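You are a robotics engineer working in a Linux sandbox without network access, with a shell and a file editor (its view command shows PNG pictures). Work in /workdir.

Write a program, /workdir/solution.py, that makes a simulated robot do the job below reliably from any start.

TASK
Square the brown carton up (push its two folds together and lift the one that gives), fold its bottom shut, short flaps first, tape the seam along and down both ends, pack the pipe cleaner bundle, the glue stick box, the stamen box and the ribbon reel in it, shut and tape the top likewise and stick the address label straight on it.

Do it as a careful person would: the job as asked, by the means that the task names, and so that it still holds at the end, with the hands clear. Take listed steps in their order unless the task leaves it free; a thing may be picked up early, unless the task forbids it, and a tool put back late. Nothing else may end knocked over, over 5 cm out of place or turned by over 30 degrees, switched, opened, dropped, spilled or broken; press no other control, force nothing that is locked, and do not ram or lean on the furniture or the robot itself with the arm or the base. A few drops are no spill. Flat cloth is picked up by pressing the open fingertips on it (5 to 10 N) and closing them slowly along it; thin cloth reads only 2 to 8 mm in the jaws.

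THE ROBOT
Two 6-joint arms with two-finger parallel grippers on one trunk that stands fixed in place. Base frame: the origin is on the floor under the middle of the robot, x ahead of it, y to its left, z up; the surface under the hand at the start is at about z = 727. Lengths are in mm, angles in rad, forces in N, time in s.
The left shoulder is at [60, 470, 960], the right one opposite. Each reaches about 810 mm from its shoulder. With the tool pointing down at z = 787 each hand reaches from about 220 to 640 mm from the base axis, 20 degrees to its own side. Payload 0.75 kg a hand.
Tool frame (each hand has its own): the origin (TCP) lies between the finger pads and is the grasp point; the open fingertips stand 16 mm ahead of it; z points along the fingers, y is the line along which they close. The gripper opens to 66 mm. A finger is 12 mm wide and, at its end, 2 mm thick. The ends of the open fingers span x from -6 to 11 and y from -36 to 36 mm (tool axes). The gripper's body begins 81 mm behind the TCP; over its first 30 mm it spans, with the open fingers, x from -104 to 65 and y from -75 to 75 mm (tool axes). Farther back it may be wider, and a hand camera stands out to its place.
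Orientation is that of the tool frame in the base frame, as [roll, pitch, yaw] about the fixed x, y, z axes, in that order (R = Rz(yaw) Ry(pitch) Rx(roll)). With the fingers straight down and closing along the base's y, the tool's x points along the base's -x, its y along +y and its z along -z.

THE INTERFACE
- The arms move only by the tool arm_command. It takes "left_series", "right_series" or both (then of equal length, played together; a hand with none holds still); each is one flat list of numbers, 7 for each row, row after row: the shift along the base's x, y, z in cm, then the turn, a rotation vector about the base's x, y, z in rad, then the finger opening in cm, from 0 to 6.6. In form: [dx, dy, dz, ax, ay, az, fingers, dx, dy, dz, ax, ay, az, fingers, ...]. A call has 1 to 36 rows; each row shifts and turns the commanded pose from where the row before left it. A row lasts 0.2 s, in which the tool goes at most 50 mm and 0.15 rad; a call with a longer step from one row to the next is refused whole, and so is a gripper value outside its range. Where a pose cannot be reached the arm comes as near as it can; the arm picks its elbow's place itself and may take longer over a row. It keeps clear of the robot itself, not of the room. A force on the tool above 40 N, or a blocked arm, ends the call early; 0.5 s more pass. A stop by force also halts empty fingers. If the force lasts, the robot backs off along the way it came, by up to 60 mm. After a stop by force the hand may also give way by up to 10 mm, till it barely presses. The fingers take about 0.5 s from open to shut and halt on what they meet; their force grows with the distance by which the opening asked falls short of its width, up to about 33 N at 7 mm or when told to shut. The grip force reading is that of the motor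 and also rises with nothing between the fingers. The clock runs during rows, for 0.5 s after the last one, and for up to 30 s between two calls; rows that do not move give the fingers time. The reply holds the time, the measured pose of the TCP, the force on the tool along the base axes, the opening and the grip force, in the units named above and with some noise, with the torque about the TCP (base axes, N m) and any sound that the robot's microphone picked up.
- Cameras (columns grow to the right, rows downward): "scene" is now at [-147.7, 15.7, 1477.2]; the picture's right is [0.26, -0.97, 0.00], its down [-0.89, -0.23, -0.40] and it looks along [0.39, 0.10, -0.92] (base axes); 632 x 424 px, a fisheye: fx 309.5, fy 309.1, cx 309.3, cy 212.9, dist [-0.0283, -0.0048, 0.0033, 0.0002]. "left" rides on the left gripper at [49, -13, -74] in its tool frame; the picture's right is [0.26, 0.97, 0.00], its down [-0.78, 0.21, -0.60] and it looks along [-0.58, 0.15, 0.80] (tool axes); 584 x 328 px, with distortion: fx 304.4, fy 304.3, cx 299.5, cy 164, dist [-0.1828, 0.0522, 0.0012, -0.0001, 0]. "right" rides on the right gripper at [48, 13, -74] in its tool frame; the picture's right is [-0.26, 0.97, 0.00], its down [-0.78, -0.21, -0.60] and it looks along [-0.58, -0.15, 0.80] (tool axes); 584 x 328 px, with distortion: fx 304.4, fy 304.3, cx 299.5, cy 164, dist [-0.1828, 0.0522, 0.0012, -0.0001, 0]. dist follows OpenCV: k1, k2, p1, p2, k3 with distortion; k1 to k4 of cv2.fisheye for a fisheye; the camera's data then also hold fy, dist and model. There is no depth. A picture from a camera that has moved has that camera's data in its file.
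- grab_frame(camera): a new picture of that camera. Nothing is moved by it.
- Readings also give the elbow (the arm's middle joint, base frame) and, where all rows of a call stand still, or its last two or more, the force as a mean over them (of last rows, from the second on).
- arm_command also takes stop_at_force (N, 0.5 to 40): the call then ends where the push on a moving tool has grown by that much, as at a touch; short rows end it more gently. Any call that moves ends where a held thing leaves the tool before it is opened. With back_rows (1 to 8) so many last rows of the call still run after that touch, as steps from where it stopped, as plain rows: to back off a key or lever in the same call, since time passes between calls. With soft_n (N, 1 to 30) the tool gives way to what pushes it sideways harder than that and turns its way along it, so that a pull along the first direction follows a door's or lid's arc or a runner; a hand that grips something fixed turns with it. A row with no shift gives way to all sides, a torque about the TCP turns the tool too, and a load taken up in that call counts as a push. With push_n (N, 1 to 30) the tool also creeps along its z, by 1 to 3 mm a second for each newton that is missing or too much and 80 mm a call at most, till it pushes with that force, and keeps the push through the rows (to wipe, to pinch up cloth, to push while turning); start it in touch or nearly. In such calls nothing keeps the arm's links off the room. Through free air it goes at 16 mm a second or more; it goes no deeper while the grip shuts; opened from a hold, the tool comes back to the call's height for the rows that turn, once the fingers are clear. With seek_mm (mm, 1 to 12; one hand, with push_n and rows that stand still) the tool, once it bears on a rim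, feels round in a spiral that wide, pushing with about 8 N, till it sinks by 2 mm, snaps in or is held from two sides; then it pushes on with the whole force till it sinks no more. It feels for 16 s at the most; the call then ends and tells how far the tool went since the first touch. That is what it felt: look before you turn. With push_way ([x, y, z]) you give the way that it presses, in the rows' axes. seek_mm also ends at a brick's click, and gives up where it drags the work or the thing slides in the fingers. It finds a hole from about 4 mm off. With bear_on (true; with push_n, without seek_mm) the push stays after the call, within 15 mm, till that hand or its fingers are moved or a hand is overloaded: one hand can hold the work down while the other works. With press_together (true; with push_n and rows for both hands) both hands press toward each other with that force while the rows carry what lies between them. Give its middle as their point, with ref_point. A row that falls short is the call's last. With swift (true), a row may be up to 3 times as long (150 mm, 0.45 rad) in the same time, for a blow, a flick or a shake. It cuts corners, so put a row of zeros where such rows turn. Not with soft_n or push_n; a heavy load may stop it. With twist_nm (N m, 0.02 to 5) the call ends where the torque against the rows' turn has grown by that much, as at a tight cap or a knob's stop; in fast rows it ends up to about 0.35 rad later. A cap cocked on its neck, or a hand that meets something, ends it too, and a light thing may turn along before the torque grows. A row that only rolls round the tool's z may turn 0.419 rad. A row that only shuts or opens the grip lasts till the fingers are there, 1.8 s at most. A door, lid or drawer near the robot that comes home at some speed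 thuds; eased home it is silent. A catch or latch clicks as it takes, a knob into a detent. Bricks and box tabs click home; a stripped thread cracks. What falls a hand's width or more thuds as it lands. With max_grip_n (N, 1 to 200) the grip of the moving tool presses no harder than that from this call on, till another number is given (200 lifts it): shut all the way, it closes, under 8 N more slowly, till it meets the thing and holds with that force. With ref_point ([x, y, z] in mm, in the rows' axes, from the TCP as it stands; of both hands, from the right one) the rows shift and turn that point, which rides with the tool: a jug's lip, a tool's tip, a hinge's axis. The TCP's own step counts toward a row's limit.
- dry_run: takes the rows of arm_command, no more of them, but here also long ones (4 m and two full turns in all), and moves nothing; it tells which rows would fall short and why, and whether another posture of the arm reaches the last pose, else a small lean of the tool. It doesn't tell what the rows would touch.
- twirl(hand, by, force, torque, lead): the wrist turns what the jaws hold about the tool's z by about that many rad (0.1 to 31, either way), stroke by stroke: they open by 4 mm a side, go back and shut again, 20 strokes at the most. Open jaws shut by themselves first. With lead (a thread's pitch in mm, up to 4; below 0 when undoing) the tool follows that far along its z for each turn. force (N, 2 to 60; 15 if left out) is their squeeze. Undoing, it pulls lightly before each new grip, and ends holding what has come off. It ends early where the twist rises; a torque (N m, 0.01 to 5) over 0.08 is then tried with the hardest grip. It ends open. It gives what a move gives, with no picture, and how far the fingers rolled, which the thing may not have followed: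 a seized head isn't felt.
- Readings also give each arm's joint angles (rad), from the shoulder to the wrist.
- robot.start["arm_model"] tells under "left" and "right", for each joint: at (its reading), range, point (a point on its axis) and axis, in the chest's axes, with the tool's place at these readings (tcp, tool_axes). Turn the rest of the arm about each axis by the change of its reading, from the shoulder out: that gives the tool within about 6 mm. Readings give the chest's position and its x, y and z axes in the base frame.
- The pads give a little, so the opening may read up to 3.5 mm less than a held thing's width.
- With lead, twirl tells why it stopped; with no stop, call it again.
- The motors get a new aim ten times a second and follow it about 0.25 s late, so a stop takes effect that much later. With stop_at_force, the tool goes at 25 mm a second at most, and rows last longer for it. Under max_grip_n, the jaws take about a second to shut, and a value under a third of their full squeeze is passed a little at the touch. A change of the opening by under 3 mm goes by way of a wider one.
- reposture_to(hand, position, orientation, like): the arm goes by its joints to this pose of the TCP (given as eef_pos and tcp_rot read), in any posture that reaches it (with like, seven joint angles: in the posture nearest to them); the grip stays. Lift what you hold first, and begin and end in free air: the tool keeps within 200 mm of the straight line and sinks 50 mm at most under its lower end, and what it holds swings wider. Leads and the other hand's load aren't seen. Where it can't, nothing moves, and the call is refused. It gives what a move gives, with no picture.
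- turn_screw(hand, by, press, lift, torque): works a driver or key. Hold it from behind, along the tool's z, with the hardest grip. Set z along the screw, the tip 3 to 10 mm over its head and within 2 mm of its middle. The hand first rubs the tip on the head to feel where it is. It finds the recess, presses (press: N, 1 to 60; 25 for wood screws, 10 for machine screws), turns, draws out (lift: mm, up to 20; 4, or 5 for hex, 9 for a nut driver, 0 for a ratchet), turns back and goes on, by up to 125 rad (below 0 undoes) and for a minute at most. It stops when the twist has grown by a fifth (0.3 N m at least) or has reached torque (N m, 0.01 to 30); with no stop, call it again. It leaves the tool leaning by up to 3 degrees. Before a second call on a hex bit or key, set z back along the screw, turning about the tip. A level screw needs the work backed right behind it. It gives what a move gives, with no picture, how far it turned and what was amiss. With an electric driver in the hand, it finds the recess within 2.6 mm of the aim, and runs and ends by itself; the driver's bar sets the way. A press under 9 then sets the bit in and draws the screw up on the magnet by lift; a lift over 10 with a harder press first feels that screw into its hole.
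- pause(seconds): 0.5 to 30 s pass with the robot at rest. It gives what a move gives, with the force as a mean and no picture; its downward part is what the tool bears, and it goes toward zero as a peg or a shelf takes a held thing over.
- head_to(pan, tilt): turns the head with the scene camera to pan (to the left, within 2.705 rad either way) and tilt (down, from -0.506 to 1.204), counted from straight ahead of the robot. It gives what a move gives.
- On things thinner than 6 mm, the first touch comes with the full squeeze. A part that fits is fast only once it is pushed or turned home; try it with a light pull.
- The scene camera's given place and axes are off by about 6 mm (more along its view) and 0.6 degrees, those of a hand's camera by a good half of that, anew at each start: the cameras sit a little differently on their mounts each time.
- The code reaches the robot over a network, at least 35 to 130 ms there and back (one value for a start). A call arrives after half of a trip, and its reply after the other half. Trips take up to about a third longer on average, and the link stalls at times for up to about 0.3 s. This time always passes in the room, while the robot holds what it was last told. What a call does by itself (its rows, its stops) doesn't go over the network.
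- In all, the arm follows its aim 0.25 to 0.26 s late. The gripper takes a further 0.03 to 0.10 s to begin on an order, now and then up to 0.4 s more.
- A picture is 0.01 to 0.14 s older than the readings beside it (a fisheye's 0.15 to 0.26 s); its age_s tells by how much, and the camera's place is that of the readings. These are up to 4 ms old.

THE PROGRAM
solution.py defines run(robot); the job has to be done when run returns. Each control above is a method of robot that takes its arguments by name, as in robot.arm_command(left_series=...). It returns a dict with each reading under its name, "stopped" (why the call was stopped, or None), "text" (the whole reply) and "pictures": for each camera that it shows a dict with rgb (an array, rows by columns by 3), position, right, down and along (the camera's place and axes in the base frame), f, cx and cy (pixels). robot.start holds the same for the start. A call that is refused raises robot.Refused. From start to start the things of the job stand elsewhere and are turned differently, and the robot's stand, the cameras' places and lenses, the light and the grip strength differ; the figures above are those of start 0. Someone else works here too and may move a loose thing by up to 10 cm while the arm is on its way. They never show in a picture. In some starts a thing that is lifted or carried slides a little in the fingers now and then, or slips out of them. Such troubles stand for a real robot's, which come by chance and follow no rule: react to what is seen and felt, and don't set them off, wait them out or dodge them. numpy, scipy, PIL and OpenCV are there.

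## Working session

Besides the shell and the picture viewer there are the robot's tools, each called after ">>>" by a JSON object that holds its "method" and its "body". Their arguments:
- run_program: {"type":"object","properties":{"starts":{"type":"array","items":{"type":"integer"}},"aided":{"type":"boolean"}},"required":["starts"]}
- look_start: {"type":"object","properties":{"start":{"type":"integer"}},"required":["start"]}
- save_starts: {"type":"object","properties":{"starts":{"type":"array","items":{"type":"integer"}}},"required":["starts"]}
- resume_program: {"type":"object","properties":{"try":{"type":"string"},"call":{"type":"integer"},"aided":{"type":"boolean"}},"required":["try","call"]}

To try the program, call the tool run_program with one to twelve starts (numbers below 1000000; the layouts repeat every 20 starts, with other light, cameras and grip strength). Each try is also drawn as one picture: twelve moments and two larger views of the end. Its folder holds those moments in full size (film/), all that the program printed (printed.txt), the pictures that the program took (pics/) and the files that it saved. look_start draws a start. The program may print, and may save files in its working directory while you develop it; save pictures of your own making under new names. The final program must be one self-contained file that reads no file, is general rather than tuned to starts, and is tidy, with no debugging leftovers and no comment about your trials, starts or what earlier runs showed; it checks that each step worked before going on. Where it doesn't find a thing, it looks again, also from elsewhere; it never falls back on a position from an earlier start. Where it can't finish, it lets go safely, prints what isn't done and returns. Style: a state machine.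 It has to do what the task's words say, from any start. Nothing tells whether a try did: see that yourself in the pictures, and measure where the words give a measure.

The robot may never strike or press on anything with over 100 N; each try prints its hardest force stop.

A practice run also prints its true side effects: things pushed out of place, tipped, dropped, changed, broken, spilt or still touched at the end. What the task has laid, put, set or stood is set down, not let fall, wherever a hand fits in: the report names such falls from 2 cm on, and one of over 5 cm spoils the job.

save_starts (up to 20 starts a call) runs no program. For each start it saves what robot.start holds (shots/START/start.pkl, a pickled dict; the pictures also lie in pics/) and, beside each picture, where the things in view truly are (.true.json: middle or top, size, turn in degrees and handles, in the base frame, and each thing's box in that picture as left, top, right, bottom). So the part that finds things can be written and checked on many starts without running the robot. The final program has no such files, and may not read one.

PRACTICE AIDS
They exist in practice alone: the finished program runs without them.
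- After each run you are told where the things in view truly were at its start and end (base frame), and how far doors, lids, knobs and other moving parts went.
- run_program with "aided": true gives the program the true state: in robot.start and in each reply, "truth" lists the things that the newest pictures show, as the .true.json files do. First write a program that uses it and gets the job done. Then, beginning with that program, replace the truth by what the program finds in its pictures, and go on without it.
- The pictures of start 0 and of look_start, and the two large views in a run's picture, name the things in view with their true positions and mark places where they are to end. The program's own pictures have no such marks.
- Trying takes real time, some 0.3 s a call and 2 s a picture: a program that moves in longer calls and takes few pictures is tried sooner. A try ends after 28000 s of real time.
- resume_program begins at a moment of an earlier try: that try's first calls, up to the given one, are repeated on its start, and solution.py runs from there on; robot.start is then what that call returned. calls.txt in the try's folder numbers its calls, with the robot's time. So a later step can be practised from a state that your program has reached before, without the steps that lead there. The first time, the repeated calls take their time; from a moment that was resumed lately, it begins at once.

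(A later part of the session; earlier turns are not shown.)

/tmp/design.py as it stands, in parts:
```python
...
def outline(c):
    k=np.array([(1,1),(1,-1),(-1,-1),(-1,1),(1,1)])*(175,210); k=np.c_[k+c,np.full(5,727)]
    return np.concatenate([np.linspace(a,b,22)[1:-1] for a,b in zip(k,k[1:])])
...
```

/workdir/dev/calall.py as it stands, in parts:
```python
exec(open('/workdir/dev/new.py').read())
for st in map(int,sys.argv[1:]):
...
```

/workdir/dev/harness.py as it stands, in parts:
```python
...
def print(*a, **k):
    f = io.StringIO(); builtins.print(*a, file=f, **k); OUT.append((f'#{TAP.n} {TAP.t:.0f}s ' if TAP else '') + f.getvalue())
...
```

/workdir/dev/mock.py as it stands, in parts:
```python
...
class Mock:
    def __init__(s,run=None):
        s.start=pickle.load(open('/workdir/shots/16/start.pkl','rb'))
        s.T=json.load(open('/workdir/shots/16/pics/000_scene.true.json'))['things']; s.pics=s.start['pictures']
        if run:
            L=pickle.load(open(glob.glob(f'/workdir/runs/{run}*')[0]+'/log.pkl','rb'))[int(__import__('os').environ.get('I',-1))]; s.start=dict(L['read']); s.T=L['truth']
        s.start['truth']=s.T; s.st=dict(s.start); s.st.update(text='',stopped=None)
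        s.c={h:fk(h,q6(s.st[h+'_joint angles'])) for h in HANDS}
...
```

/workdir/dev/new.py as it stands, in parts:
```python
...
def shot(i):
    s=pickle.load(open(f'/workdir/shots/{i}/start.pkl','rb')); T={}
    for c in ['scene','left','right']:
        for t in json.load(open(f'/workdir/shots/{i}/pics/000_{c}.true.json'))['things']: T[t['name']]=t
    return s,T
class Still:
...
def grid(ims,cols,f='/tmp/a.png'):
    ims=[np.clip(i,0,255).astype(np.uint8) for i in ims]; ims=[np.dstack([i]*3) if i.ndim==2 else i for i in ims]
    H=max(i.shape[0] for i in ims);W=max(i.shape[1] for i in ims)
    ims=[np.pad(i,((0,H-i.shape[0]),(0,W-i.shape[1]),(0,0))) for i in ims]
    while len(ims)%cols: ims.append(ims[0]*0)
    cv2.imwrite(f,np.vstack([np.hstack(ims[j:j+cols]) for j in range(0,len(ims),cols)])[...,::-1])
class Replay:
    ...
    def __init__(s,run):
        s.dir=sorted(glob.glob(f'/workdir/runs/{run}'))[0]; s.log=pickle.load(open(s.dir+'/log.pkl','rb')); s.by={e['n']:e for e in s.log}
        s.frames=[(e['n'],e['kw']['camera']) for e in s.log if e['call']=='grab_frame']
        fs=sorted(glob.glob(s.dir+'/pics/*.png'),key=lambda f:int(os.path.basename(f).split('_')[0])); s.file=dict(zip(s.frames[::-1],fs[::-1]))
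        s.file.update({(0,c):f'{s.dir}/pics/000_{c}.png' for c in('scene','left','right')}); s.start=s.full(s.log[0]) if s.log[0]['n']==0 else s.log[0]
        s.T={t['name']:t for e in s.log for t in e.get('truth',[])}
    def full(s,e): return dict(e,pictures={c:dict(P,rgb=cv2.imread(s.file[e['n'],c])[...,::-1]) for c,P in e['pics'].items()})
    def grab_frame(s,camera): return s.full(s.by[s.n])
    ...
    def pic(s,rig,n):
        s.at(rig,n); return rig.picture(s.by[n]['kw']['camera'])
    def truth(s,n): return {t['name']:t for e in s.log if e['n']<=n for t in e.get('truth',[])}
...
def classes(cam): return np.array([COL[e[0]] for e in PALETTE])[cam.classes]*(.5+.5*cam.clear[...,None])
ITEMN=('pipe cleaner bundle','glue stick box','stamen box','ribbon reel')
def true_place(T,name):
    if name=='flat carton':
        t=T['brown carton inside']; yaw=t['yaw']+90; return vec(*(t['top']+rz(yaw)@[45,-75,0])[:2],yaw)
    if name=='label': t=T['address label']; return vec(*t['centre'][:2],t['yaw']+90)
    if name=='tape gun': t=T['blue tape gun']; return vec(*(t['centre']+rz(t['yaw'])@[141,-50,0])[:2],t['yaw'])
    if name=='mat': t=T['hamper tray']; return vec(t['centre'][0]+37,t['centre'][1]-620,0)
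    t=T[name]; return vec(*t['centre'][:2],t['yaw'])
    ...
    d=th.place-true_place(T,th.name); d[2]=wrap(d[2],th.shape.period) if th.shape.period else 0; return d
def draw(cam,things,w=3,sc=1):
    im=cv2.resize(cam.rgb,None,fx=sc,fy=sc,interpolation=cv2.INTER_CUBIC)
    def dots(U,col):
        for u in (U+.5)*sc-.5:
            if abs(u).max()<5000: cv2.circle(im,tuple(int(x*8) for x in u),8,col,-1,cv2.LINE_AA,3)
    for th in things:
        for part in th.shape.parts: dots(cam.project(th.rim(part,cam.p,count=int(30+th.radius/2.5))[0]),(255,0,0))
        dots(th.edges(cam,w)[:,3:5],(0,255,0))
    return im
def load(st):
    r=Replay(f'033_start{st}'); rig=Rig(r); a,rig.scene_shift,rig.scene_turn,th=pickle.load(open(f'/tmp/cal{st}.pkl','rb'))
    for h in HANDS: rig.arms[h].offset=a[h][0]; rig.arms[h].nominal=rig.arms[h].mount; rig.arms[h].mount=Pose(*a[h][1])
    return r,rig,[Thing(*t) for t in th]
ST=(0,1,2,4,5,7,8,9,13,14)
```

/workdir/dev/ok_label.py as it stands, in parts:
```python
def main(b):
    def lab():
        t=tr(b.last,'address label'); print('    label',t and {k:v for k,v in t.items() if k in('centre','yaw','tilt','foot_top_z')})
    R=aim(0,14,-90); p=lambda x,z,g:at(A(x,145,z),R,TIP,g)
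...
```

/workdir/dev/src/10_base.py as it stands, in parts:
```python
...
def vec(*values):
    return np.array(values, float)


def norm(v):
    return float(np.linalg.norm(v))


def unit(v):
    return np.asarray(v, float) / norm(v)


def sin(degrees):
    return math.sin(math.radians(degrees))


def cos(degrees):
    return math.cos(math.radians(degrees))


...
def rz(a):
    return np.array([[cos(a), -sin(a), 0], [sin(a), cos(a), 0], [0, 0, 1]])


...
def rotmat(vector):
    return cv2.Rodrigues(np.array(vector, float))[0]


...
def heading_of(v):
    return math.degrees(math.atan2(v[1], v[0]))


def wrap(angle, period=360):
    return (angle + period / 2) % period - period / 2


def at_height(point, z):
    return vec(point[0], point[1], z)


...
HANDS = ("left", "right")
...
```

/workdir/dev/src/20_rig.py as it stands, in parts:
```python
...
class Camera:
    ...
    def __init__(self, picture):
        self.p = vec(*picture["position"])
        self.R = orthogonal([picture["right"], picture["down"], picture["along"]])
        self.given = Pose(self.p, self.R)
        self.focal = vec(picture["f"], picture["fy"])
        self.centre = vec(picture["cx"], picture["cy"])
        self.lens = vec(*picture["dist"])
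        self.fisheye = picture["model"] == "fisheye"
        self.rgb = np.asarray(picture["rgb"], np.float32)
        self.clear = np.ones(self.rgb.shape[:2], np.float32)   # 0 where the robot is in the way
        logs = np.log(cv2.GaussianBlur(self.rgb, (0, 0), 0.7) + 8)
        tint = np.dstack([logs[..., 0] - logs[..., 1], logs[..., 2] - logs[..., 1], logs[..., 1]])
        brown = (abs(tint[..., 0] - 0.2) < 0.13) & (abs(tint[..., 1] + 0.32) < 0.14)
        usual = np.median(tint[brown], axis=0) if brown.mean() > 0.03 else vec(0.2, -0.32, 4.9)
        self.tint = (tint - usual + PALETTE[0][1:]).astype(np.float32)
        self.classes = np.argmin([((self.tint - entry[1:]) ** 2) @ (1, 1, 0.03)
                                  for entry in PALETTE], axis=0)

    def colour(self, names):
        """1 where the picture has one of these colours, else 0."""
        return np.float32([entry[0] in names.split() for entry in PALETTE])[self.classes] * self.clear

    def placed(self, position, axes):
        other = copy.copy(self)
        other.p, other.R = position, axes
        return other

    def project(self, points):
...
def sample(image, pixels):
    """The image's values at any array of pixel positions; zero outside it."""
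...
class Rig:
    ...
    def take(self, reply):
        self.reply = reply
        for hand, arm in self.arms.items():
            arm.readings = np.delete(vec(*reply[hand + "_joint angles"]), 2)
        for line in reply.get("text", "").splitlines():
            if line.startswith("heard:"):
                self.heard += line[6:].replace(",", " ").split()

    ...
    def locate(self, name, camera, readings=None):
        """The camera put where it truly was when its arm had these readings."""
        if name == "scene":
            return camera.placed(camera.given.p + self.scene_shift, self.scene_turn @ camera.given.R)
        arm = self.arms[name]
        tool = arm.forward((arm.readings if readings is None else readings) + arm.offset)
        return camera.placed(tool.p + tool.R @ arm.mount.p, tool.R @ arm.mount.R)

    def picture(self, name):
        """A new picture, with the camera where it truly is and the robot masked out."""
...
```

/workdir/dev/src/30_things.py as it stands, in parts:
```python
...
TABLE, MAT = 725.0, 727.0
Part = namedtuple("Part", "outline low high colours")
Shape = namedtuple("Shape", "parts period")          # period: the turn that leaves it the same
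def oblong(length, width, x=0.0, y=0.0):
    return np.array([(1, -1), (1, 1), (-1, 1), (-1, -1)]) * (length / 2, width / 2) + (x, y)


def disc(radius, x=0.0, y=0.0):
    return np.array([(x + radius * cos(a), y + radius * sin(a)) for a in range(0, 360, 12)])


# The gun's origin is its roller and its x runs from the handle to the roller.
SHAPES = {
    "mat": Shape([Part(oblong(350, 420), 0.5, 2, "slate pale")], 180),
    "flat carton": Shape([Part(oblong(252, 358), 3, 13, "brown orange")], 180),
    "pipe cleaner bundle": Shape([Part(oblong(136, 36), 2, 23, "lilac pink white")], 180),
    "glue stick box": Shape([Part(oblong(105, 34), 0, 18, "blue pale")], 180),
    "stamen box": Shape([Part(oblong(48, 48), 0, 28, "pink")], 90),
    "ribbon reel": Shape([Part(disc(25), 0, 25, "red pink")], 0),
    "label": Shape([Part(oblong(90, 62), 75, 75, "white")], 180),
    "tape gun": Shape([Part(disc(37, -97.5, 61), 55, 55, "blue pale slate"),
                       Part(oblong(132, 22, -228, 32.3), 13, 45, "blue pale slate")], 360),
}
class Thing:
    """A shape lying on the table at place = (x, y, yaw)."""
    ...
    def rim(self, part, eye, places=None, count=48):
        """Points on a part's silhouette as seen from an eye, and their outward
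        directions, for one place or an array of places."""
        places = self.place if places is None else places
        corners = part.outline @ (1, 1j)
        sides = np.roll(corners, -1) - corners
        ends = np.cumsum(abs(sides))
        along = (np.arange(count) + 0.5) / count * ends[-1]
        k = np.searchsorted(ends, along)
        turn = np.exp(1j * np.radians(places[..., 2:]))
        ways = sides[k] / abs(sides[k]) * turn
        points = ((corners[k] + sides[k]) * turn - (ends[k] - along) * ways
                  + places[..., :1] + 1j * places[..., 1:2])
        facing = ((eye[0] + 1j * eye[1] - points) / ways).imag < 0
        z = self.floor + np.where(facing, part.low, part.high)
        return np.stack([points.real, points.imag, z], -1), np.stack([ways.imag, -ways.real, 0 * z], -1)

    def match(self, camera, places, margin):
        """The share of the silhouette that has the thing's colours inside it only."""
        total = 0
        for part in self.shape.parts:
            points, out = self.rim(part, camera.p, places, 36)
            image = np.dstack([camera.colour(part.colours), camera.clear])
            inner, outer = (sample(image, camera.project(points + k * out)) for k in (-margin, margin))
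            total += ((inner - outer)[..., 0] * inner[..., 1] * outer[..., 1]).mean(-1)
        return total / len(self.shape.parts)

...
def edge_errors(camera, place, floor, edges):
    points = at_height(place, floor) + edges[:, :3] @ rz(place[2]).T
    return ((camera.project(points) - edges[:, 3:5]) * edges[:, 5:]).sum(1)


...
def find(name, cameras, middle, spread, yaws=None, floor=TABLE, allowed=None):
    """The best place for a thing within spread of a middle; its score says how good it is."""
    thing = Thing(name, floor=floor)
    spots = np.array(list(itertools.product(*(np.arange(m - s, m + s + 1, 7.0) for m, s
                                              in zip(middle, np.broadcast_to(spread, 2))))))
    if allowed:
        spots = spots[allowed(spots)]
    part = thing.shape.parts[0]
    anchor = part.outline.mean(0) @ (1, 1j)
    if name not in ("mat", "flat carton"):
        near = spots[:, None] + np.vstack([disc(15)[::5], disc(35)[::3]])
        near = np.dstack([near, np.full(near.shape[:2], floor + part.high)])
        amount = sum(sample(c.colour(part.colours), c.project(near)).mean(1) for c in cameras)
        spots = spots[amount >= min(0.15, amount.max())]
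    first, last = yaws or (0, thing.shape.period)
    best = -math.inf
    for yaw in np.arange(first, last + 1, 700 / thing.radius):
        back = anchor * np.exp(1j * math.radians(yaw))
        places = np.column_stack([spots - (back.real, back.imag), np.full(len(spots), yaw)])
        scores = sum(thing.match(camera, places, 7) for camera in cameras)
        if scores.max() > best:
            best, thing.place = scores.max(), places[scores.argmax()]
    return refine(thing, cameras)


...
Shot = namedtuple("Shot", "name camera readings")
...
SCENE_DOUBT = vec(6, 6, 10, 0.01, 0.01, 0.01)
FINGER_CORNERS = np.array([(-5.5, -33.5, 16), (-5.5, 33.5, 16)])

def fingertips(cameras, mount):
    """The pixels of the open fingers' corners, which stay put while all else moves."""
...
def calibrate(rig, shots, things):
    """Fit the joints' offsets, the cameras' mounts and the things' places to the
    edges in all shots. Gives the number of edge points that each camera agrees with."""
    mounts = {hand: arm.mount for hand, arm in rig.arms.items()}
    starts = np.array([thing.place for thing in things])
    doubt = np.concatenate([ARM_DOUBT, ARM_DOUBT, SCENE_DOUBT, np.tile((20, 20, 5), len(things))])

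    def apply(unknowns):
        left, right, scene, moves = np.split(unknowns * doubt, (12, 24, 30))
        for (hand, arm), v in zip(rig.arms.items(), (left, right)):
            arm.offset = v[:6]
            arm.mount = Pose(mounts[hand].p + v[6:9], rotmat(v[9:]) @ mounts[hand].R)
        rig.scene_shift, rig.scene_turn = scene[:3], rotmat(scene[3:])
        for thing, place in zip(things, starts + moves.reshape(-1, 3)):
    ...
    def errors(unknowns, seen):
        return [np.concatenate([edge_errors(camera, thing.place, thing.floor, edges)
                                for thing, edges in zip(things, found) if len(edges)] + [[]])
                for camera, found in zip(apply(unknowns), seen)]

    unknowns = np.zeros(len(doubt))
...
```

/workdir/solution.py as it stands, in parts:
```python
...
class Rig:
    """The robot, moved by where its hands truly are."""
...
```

View /tmp/a.png

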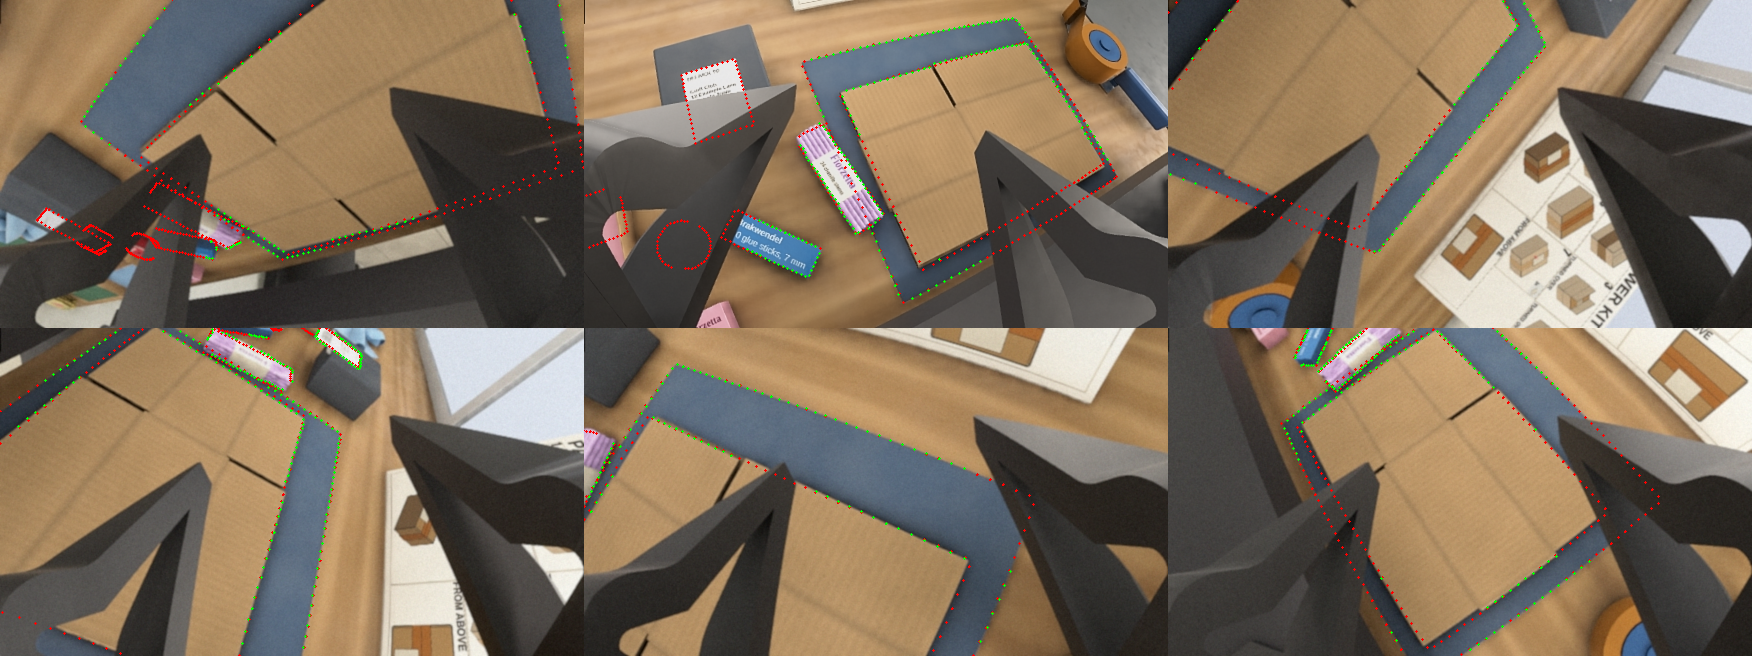

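```bash
cd /workdir/dev; python3 - <<'E'
s=open('src/30_things.py').read()
s=s.replace('[(-5.5, -33.5, 16), (-5.5, 33.5, 16)]','[(7.1, -33.4, 16.2), (7.1, 33.4, 16.2)]')
s=s.replace('''    starts = np.array([thing.place''','''    views = {hand: [shot.camera for shot in shots if shot.name == hand] for hand in HANDS}
    tips = {hand: fingertips(views[hand], mounts[hand]) for hand in HANDS}
    starts = np.array([thing.place''')
s=s.replace('''        return [np.concatenate([edge_errors(camera, thing.place, thing.floor, edges)
                                for thing, edges in zip(things, found) if len(edges)] + [[]])
                for camera, found in zip(apply(unknowns), seen)]
''','''        of_edges = [np.concatenate([edge_errors(camera, thing.place, thing.floor, edges)
                                    for thing, edges in zip(things, found) if len(edges)] + [[]])
                    for camera, found in zip(apply(unknowns), seen)]
        of_tips = [views[hand][0].placed(*arm.mount[:2]).project(FINGER_CORNERS) - tips[hand]
                   for hand, arm in rig.arms.items()]
        return of_edges + [np.repeat(of_tips, 40) / 3]
''')
s=s.replace('''np.where(facing, part.low, part.high)''','''np.where(facing, part.low, np.broadcast_to(part.high, len(sides))[k])''').replace('floor + part.high)','floor + np.max(part.high))')
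open('src/30_things.py','w').write(s)
E
cat > /tmp/t.py <<'E'
exec(open('/workdir/dev/new.py').read())
src=open('/workdir/dev/src/30_things.py').read().replace('np.tile((20, 20, 5), len(things))','np.r_[(.01,.01,.001),np.tile((.4,.4,.4),len(things)-1)]'); exec(src)
rows={}
for st in ST:
    r=Replay(f'033_start{st}'); rig=Rig(r); shots=[]
    for n,c in r.frames: shots.append(Shot(c,r.pic(rig,n),None if c=='scene' else rig.arms[c].readings))
    mk=lambda n:Thing(n,true_place(r.T,n),r.T[n]['foot_top_z'][0] if n in ITEMN else 725)
    th=[mk(n) for n in('mat','glue stick box','stamen box','label')]; calibrate(rig,shots,th)
    pickle.dump(({h:(a.offset,tuple(a.mount)) for h,a in rig.arms.items()},rig.scene_shift,rig.scene_turn,[(n,true_place(r.T,n)) for n in SHAPES]),open(f'/tmp/cal{st}.pkl','wb'))
    for n in SHAPES:
        for pi,part in enumerate(SHAPES[n].parts):
            t=mk(n); t.shape=Shape([part],0)
            for s in shots[1:-1]:
                c=rig.locate(*s); e=t.edges(c,7)
                if not len(e): continue
                L=e[:,:2]-part.outline.mean(0); half=np.ptp(part.outline,axis=0)/2
                if len(part.outline)==4: ax=abs(L/half).argmax(1); o=np.eye(3)[ax]*np.sign(L[np.arange(len(L)),ax])[:,None]; key=[('xy'[a]+'-+'[int(v.sum()>0)]) for a,v in zip(ax,o)]
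                else: o=np.c_[L/np.linalg.norm(L,axis=1)[:,None],0*L[:,0]]; key=['r']*len(e)
                f=lambda d:edge_errors(c,t.place,t.floor,np.c_[e[:,:3]+d,e[:,3:]]); r0=f(0*o); fac=(((c.p-t.p)@rz(t.yaw)-e[:,:3])*o).sum(1)>0
                for k,*x in zip(key,fac,r0,f(o)-r0,f(Z)-r0,f(X)-r0,f(Y)-r0): rows.setdefault((n,pi,k),[]).append(x)
for k,v in sorted(rows.items()):
    v=np.array(v,float); J=np.c_[v[:,2],v[:,3]*v[:,0],v[:,3]*(1-v[:,0]),v[:,4:]*(k[2]=='r')]
    s=least_squares(lambda x:np.r_[v[:,1]+J@x,x/3],np.zeros(5),loss='cauchy'); print(k,len(v),int(v[:,0].sum()),'out,low,high,dx,dy',s.x,np.median(abs(s.fun)).round(2))
E
python3 /tmp/t.py
```

```text
('flat carton', 0, 'x+') 2041 234 out,low,high,dx,dy [-0.4  1.3  2.1  0.   0. ] 1.5
('flat carton', 0, 'x-') 2445 884 out,low,high,dx,dy [ 0.3  1.1 -1.6  0.   0. ] 1.46
('flat carton', 0, 'y+') 2066 1068 out,low,high,dx,dy [-2.4 -0.3 -1.9  0.   0. ] 0.91
('flat carton', 0, 'y-') 772 109 out,low,high,dx,dy [-1.4 -1.6  2.6  0.   0. ] 0.75
('glue stick box', 0, 'x+') 490 178 out,low,high,dx,dy [-0.6  0.3  0.3  0.   0. ] 0.52
('glue stick box', 0, 'x-') 398 113 out,low,high,dx,dy [ 0.2  0.7 -0.   0.   0. ] 0.57
('glue stick box', 0, 'y+') 1329 437 out,low,high,dx,dy [-0.2  0.9 -0.3  0.   0. ] 0.52
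('glue stick box', 0, 'y-') 1473 511 out,low,high,dx,dy [-0.1  1.1  0.2  0.   0. ] 0.51
('label', 0, 'x+') 401 20 out,low,high,dx,dy [-0.4 -0.4  1.4  0.   0. ] 0.47
('label', 0, 'x-') 769 571 out,low,high,dx,dy [ 1.1  0.4 -2.3  0.   0. ] 0.52
('label', 0, 'y+') 602 191 out,low,high,dx,dy [ 0.4 -0.   1.2  0.   0. ] 0.48
('label', 0, 'y-') 867 375 out,low,high,dx,dy [ 0.1 -0.   0.6  0.   0. ] 0.55
('mat', 0, 'x+') 2144 0 out,low,high,dx,dy [-0.1  0.   0.   0.   0. ] 0.27
('mat', 0, 'x-') 2100 272 out,low,high,dx,dy [ 0.1 -0.2 -0.5  0.   0. ] 0.32
('mat', 0, 'y+') 2645 1526 out,low,high,dx,dy [-0.  -0.2 -0.3  0.   0. ] 0.34
('mat', 0, 'y-') 804 131 out,low,high,dx,dy [ 0.1 -0.9 -0.3  0.   0. ] 0.43
('pipe cleaner bundle', 0, 'x+') 617 221 out,low,high,dx,dy [ 0.2 -0.6  0.7  0.   0. ] 0.77
('pipe cleaner bundle', 0, 'x-') 608 182 out,low,high,dx,dy [1.1 3.7 2.  0.  0. ] 0.7
('pipe cleaner bundle', 0, 'y+') 2140 913 out,low,high,dx,dy [-0.2  1.6  2.3  0.   0. ] 0.72
('pipe cleaner bundle', 0, 'y-') 2412 908 out,low,high,dx,dy [0.  0.8 1.6 0.  0. ] 0.65
('ribbon reel', 0, 'r') 2870 1296 out,low,high,dx,dy [-1.4  2.6  1.6 -0.1  0.3] 0.8
('stamen box', 0, 'x+') 637 363 out,low,high,dx,dy [ 0.3  2.  -0.1  0.   0. ] 0.45
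('stamen box', 0, 'x-') 521 213 out,low,high,dx,dy [-0.7  0.4  0.5  0.   0. ] 0.49
('stamen box', 0, 'y+') 603 234 out,low,high,dx,dy [ 0.1  1.5 -0.5  0.   0. ] 0.39
('stamen box', 0, 'y-') 582 213 out,low,high,dx,dy [-0.1  0.6  0.2  0.   0. ] 0.36
('tape gun', 0, 'r') 2463 1092 out,low,high,dx,dy [ 0.2 -0.9 -1.1 -5.8 -1.4] 0.71
('tape gun', 1, 'x+') 215 122 out,low,high,dx,dy [-0.9  6.3 -1.2  0.   0. ] 0.43
('tape gun', 1, 'x-') 257 0 out,low,high,dx,dy [-1.   0.  -3.6  0.   0. ] 0.53
('tape gun', 1, 'y+') 2482 2420 out,low,high,dx,dy [-2.   0.6 -1.   0.   0. ] 0.49
('tape gun', 1, 'y-') 1890 63 out,low,high,dx,dy [-0.2 -2.3 -3.4  0.   0. ] 0.59
```

```bash
cd /workdir/dev; python3 - <<'E'
s=open('src/30_things.py').read()
s=s.replace('''Shape([Part(oblong(252, 358), 3, 13, "brown orange")], 180)''','''Shape([Part(FLAT_CARTON, 3.5, (15, 8, 11, 8, 15, 15), "brown orange")], 180)''')
s=s.replace('''# The gun's origin''','''FLAT_CARTON = np.array([(126, -177.5), (126, 30), (126, 177), (-126, 177), (-126, 30), (-126, -177.5)])
# The gun's origin''')
s=s.replace('oblong(136, 36), 2, 23','oblong(137, 36), 3, 25').replace('oblong(105, 34), 0, 18','oblong(105, 34), 1, 18').replace('oblong(48, 48), 0, 28','oblong(48, 48), 1, 28').replace('disc(25), 0, 25','disc(24), 2, 26').replace('75, 75, "white"','75, 75.5, "white"')
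s=s.replace('disc(37, -97.5, 61), 55, 55','disc(37, -103.3, 59.6), 54, 54').replace('oblong(132, 22, -228, 32.3), 13, 45','oblong(130, 20, -228, 31.4), 14, 42')
open('src/30_things.py','w').write(s)
E
cat >> new.py <<'E'
def topview(cam,th,x0,x1,y0,y1,z,res,gridmm=0):
    xs=np.arange(x1,x0,-res); ys=np.arange(y1,y0,-res)
    G=np.stack([*np.meshgrid(xs,ys,indexing='ij'),np.full((len(xs),len(ys)),z)],-1); im=sample(cam.rgb,cam.project(th.p+G@rz(th.yaw).T))
    if gridmm: im[(abs(wrap(G[...,0],gridmm))<res*.51)&(abs(wrap(G[...,1],gridmm))<res*1.51)|(abs(wrap(G[...,0],gridmm))<res*1.51)&(abs(wrap(G[...,1],gridmm))<res*.51)]=(0,255,0)
    return im
E
cat > /tmp/t.py <<'E'
exec(open('/workdir/dev/new.py').read())
ims=[]
for st in (1,4,8,9):
    r,rig,th=load(st); g=th[-1]
    n=max((n for n,c in r.frames[17:] if c=='right'),key=lambda n:g.match(r.pic(rig,n),g.place,6))
    cam=r.pic(rig,n); ims.append(topview(cam,g,-310,60,-60,140,52,.5,20)); print((cam.p-g.p)@rz(g.yaw))
grid(ims,4)
E
python3 /tmp/t.py
```

```text
[-159.9   56.5  330.3]
[-160.1   57.8  321.6]
[-156.1   62.   319. ]
[-156.6   63.9  325.2]
```

View /tmp/a.png

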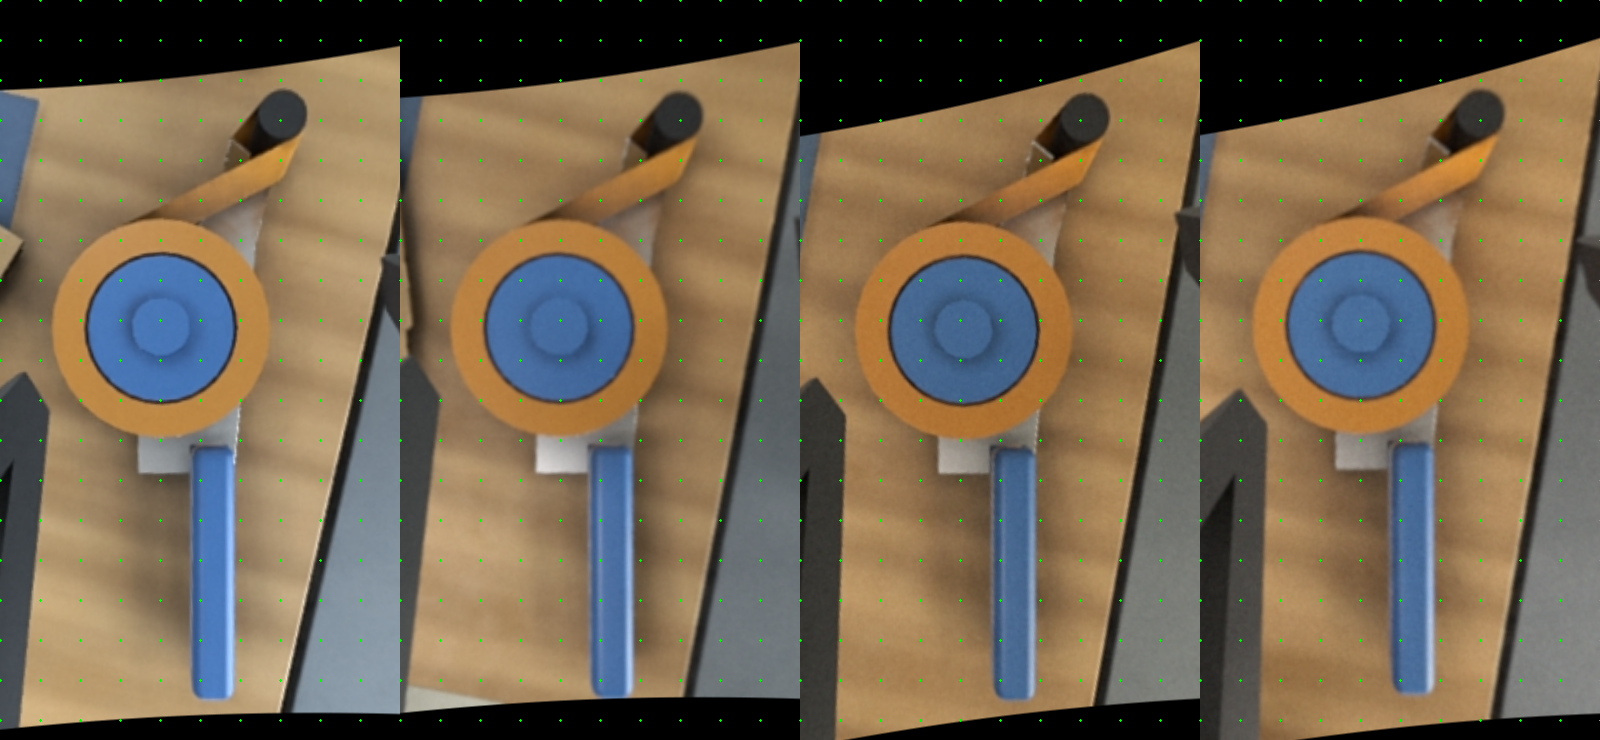

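```bash
cd /workdir/dev; python3 - <<'E'
s=open('src/30_things.py').read()
s=s.replace('''        """The share of the silhouette that has the thing's colours inside it only."""
        total = 0
''','''        """Up to 1, for a silhouette that has the thing's colours just inside it and
        not just outside. What is hidden counts neither way."""
        total, chance = 0, 0 if self.radius > 200 else 0.5
''').replace('''            total += ((inner - outer)[..., 0] * inner[..., 1] * outer[..., 1]).mean(-1)
        return total / len(self.shape.parts)''','''            total += (((inner - outer)[..., 0] - chance) * inner[..., 1] * outer[..., 1]).mean(-1)
        return total / len(self.shape.parts) / (1 - chance)''')
open('src/30_things.py','w').write(s)
E
cat > src/35_carton.py <<'E'

# -------------------------------------------------------- the carton, set up

HALF_WIDTH, HALF_LENGTH, CARD, FLAP = 76.7, 107.0, 3.5, 75.5
# Each wall's outward direction, its distance from the middle, half its width and half its height.
WALLS = {"near": (-X, HALF_WIDTH, HALF_LENGTH, 51), "far": (X, HALF_WIDTH, HALF_LENGTH, 51),
         "left": (Y, HALF_LENGTH, HALF_WIDTH, 47), "right": (-Y, HALF_LENGTH, HALF_WIDTH, 47)}


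class Carton:
    """The squared carton, on its open flaps (stilts) or on its shut bottom. Its frame
    has y along the seam and its origin level with the upper long flaps' hinges.
    flaps holds the upper flaps' angles from upright, inward."""

    def __init__(self, place, stilts):
        self.place, self.stilts = vec(*place), stilts
        self.flaps = dict.fromkeys(WALLS, 0.0)
        self.score = 0.0

    @property
    def R(self):
        return rz(self.place[2])

    @property
    def top(self):
        return at_height(self.place, MAT + 102 + (FLAP if self.stilts else CARD / 2))

    @property
    def middle(self):
        return self.top - 51 * Z

    def at(self, x, y, z):
        return self.top + self.R @ vec(x, y, z)

    def panels(self):
        """Each wall and flap as a corner and its two sides; the upper flaps come first."""
        upper, rest = [], []
        for name, (out, distance, width, height) in WALLS.items():
            across, angle = np.cross(Z, out), self.flaps[name]
            hinge = out * (distance + 1) + Z * (height - 51)
            upper.append((hinge - across * (width - 2), across * 2 * (width - 2),
                          FLAP * (Z * cos(angle) - out * sin(angle))))
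            rest.append((hinge - across * (width + 1), across * 2 * (width + 1), -Z * 2 * height))
            if self.stilts:
                rest.append((hinge - across * (width - 1) - Z * 2 * height,
                             across * 2 * (width - 1), -Z * FLAP))
        return np.array(upper + rest)

    def lines(self, eye):
        """Points on the panels' edges that an eye sees, in the carton's frame, with each
        edge's direction and the direction into its panel."""
        panels, found = self.panels(), []
        for corner, a, b in panels:
            for start, way, inward in ((corner + b, a, -b), (corner, b, a), (corner + a, b, -a),
                                       (corner, a, b))[:4 if len(found) < 16 else 3]:
                shares = np.arange(4, norm(way), 8) / norm(way)
                found.append([(start + k * way, unit(way), unit(inward)) for k in shares])
        points, ways, inward = np.concatenate(found).transpose(1, 0, 2)
        rays = (eye - self.top) @ self.R - points
        rays /= np.linalg.norm(rays, axis=1, keepdims=True)
        seen = np.ones(len(points), bool)
        for corner, a, b in panels:
            normal = np.cross(a, b)
            ahead = (corner - points) @ normal / (rays @ normal + 1e-9)
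            hit = points + ahead[:, None] * rays - corner
            seen &= ~((ahead > 4) & (abs(hit @ a / (a @ a) - 0.5) < 0.5)
                      & (abs(hit @ b / (b @ b) - 0.5) < 0.5))
        return points[seen], ways[seen], inward[seen]

    def match(self, camera, places):
        """For each place, how well each point of the carton's edges agrees with the picture."""
        points, ways, inward = self.lines(camera.p)
        turns = Rotation.from_euler("z", places[:, 2:], degrees=True).as_matrix().transpose(0, 2, 1)
        tops = np.column_stack([places[:, :2], np.full(len(places), self.top[2])])[:, None]
        pixels, onward, inside = (camera.project(tops + some @ turns)
                                  for some in (points, points + ways, points + 8 * inward))
        along = onward - pixels
        along /= np.linalg.norm(along, axis=-1, keepdims=True)
        slopes = sample(camera.slopes, pixels)
        contrast = np.linalg.norm(slopes[..., :2] * along[..., 1:] - slopes[..., 2:] * along[..., :1],
                                  axis=-1)
        foreign = sample(camera.colour("slate pale blue"), inside)
        return (contrast / (contrast + 5) - 0.3 - 0.5 * foreign) * sample(camera.clear, pixels)

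    def fit(self, camera, spread=20, turn=8, swing=20):
        """Settle the place and the flaps' angles on a picture."""
        for spread, turn, swing, step in ((spread, turn, swing, 4), (4, 2, min(swing, 8), 1),
                                          (1, 0.5, 0, 0.5)):
            shifts = np.arange(-spread, spread + 0.1, step)
            places = self.place + list(itertools.product(shifts, shifts,
                                                         np.arange(-turn, turn + 0.1, step / 2)))
            scores = np.concatenate([self.match(camera, some).sum(1)
                                     for some in np.array_split(places, len(places) // 1500 + 1)])
            self.place = places[scores.argmax()]
            for name, angle in self.flaps.items():
                tried = {}
                for self.flaps[name] in angle + np.arange(-swing, swing + 0.1, 2):
                    tried[self.flaps[name]] = self.match(camera, self.place[None]).sum()
                self.flaps[name] = max(tried, key=lambda a: tried[a] - abs(a - angle) / 50)
        agreement = self.match(camera, self.place[None])
        self.score = agreement.sum() / max(np.count_nonzero(agreement), 80)
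        return self

E
python3 - <<'E'
s=open('src/20_rig.py').read()
s=s.replace('''        logs = np.log(cv2.GaussianBlur(self.rgb, (0, 0), 0.7) + 8)
''','''        smooth = cv2.GaussianBlur(self.rgb, (0, 0), 0.7)
        self.slopes = np.dstack(np.gradient(smooth[..., ::2], axis=(1, 0)))
        logs = np.log(smooth + 8)
''')
open('src/20_rig.py','w').write(s)
E
cat >> new.py <<'E'
def true_box(T):
    "centre, yaw from the walls' truth"
    t=T.get('brown carton inside'); W=[T.get(f'brown carton {k} wall') for k in('left','right')]
    if all(W):
        a,b=(np.array(w['centre']) for w in W); return vec(*((a+b)/2)[:2],wrap(heading_of(a-b)-90,180))
    if t: return vec(*t['top'][:2],wrap(t['yaw']+90,180))
def drawbox(cam,b,sc=2,half=85):
    u=cam.project(b.middle).astype(int)-half; im=cv2.resize(cam.rgb[u[1]:u[1]+2*half,u[0]:u[0]+2*half],None,fx=sc,fy=sc,interpolation=cv2.INTER_CUBIC)
    for p in (cam.project(b.top+b.lines(cam.p)[0]@b.R.T)-u+.5)*sc-.5: cv2.circle(im,tuple(int(x*8) for x in p),5,(0,255,0),-1,cv2.LINE_AA,3)
    return im
E
cat > /tmp/t.py <<'E'
exec(open('/workdir/dev/new.py').read())
ims=[]; v=None; rng=np.random.default_rng(0)
for run,k,st,fl in (('019',-1,1,(0,0)),('021',-1,1,(0,70)),('023',-1,1,(45,70)),('027',0,1,(45,70)),('030',-1,1,(90,90)),('031',0,0,(0,0)),('031',-1,0,(0,0)),('032',-1,1,(90,90))):
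    L=[e for e in pickle.load(open(glob.glob(f'/workdir/runs/{run}*')[0]+'/log.pkl','rb')) if e['cam']=='scene']; e=L[k]
    R=Still(16); rig=Rig(R); rig.take(e['read']); R.start={'pictures':{'scene':e['pic']}}; cam=rig.picture('scene')
    if v is None:
        v=np.zeros(6); mat=Thing('mat',(453,-180,0))
        for w in(20,8,4):
            E=mat.edges(cam.placed(cam.p+v[:3],rotmat(v[3:])@cam.R),w); v=least_squares(lambda v:np.r_[edge_errors(cam.placed(cam.p+v[:3],rotmat(v[3:])@cam.R),mat.place,725,E),v/SCENE_DOUBT],v,loss='cauchy').x
    cam=cam.placed(cam.p+v[:3],rotmat(v[3:])@cam.R); T={t['name']:t for t in e['truth']}; tp=true_box(T)
    b=Carton(tp+rng.uniform(-1,1,3)*(15,15,6),st); b.flaps=dict(near=fl[0],far=fl[0],left=fl[1],right=fl[1]); t0=time.time(); b.fit(cam)
    b2=Carton(tp+(50,-40,0),st); b2.flaps=dict(b.flaps); b2.fit(cam); s2=b2.score; t1=time.time(); b2.fit(cam,110,16)
    print(run,tp,b.place-tp,np.array(list(b.flaps.values())),round(b.score,2),'wrong',round(s2,2),b2.place-tp,round(t1-t0,1),round(time.time()-t1,1),[t['now'] for n,t in T.items() if ('bottom flap' if st else 'top flap') in n]); ims.append(drawbox(cam,b))
grid(ims,4)
E
python3 /tmp/t.py
```

```text
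019 [ 388.5 -110.    -0.8] [3.1 1.1 0.5] [-2.  0.  0.  0.] 0.33 wrong 0.12 [-3.  -2.5  0.5] 2.2 9.0 [-0.0, 0.0, 0.1, 0.0]
021 [392.  -94.5 -22.6] [-3.5 -1.1  0.2] [ 2.  0. 70. 74.] 0.35 wrong 0.17 [-3.5 -1.   0.2] 2.9 9.3 [0.7, 0.4, 68.8, 69.5]
023 [ 387.  -117.5   -4.3] [-0.8  1.4 -0.5] [51. 45. 86. 86.] 0.43 wrong 0.11 [ 3.   0.  -0.5] 2.7 8.6 [87.6, 87.5, 44.7, 44.5]
027 [ 378. -154.   43.] [ 1.1  2.  -0.7] [37. 33. 86. 84.] 0.27 wrong 0.15 [ 1.   2.  -0.8] 3.1 11.4 [90.0, 90.3, 90.3, 90.0]
030 [ 383.  -154.    43.1] [-0.8  1.5 -1. ] [86. 98. 88. 86.] 0.27 wrong 0.12 [-0.5  1.5 -1. ] 3.0 10.6 [90.3, 90.0, 90.2]Traceback (most recent call last):
  File "/tmp/t.py", line 11, in <module>
    b=Carton(tp+rng.uniform(-1,1,3)*(15,15,6),st); b.flaps=dict(near=fl[0],far=fl[0],left=fl[1],right=fl[1]); t0=time.time(); b.fit(cam)
             ~~^~~~~~~~~~~~~~~~~~~~~~~~~~~~~~
TypeError: unsupported operand type(s) for +: 'NoneType' and 'float'
```

View /tmp/a.png

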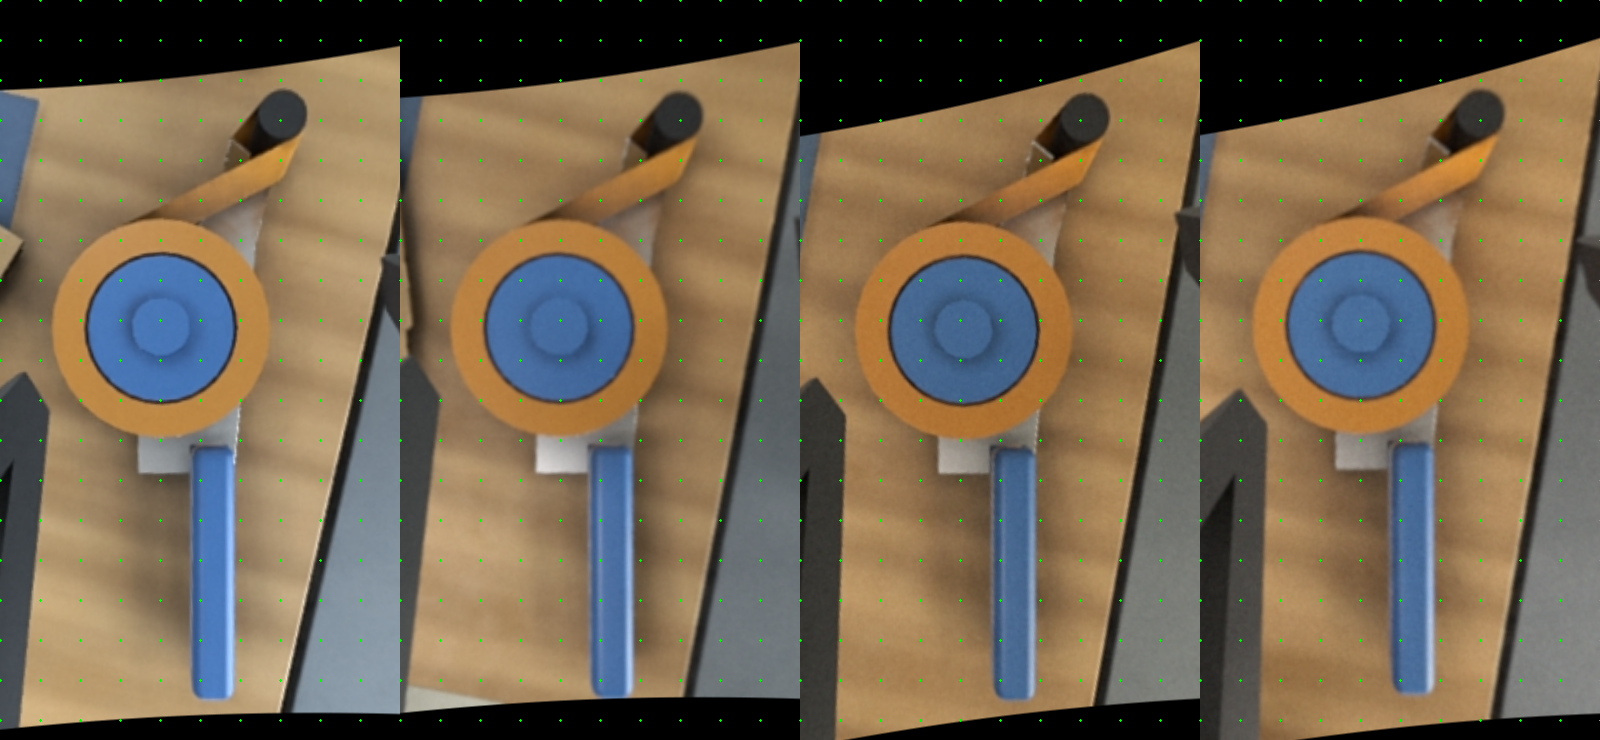

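```bash
cd /workdir/dev; python3 - <<'E'
s=open('src/35_carton.py').read()
old=s[s.index('        for corner, a, b in panels:\n            for start'):s.index('        rays = (eye')]
new='''        for (corner, a, b), angle in itertools.zip_longest(panels, self.flaps.values(), fillvalue=0):
            sides = [(corner + b, a, -b), (corner, b, a), (corner + a, b, -a)]
            if abs(angle) > 25:
                sides.append((corner, a, b))
            for start, way, inward in sides:
                shares = np.arange(4, norm(way), 8)[:, None] / norm(way)
                found.append(np.broadcast_arrays(start + shares * way, unit(way), unit(inward)))
        points, ways, inward = np.hstack(found)
'''
s=s.replace(old,new)
old=s[s.index('            rest.append((hinge - across * (width + 1)'):s.index('        return np.array(upper + rest)')]
s=s.replace(old,'''            rest.append((hinge - across * width, across * 2 * width, Z * (MAT - self.top[2] - hinge[2])))
''').replace('Each wall and flap as a corner and its two sides; the upper flaps come first.','The upper flaps and then the sides below them, each as a corner and two edges.')
open('src/35_carton.py','w').write(s)
s=open('new.py').read()
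s=s[:s.index('def true_box')]+s[s.index('def drawbox'):]+"exec(open('/workdir/dev/truth.py').read())\n"
a=s.index('ITEMN='); b=s.index('def draw(cam'); part=s[a:b]; s=s[:a]+s[b:]
open('new.py','w').write(s)
open('truth.py','w').write(part+'''def true_box(T):
    "centre and yaw of the squared carton from any flap's hinge"
    for n,t in T.items():
        if n.endswith('flap') and abs(t['axis'][2])<.1:
            short=n.split()[2] in('left','right'); up=t['pivot'][2]>815; out=np.cross(t['axis'],Z)*(-1 if up else 1)
            return vec(*(t['pivot']-unit(out)*(107 if short else 76.7))[:2],wrap(heading_of(out)+90*short,180))
    return np.full(3,np.nan)
''')
E
sed -i 's/tp=true_box(T)/tp=true_box(T); tp=vec(385,-150,0) if np.isnan(tp[0]) else tp/; s/; b2.fit(cam,110,16)//' /tmp/t.py; python3 /tmp/t.py
```

```text
019 [ 387. -110.    0.] [0.6 2.1 0.5] [ 2. -2.  0. -2.] 0.41 wrong 0.14 [ 70.  -35.   -7.5] 1.2 0.0 [-0.0, 0.0, 0.1, 0.0]
021 [392.9 -91.3 -22.4] [-0.5 -4.6 -0.5] [ 0.  2. 72. 70.] 0.39 wrong 0.27 [ 35.  -19.    1.8] 0.9 0.0 [0.7, 0.4, 68.8, 69.5]
023 [ 389.6 -117.5   -5.7] [-1.3  0.4  0.8] [57. 47. 86. 86.] 0.47 wrong 0.14 [ 51.5 -19.5  -0.2] 1.1 0.0 [87.6, 87.5, 44.7, 44.5]
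027 [ 378.9 -154.3   43. ] [ 1.1 -1.   0.8] [39. 31. 82. 80.] 0.3 wrong 0.18 [ 27.  -22.    3.5] 1.2 0.0 [90.0, 90.3, 90.3, 90.0]
030 [ 382.9 -153.3   43. ] [-0.3 -1.5  1.3] [84. 94. 86. 86.] 0.3 wrong 0.09 [ 54.5 -45.    7.5] 0.9 0.0 [90.3, 90.0, 90.2]
031 [ 371.3 -155.1   -2.3] [ 1.3 -2.6 -1.3] [14. -2.  0.  2.] 0.38 wrong 0.13 [ 69.  -17.   -7.5] 0.8 0.0 [-0.0, 0.0, -0.1, 0.9]
031 [ 361.1 -163.1   27.3] [-2.   1.2 -1.7] [  0. -26.  -2.  -2.] 0.31 wrong 0.12 [ 63.5 -35.   -6.8] 0.9 0.0 [-5.5, -15.2, -1.2, 0.8]
032 [ 369.2 -138.6   35.3] [-1.3 -2.9  0.8] [110.  68.  84.  74.] 0.32 wrong 0.13 [ 26.5 -22.    6. ] 1.0 0.0 [89.9, 89.9, 90.2, 90.2]
```

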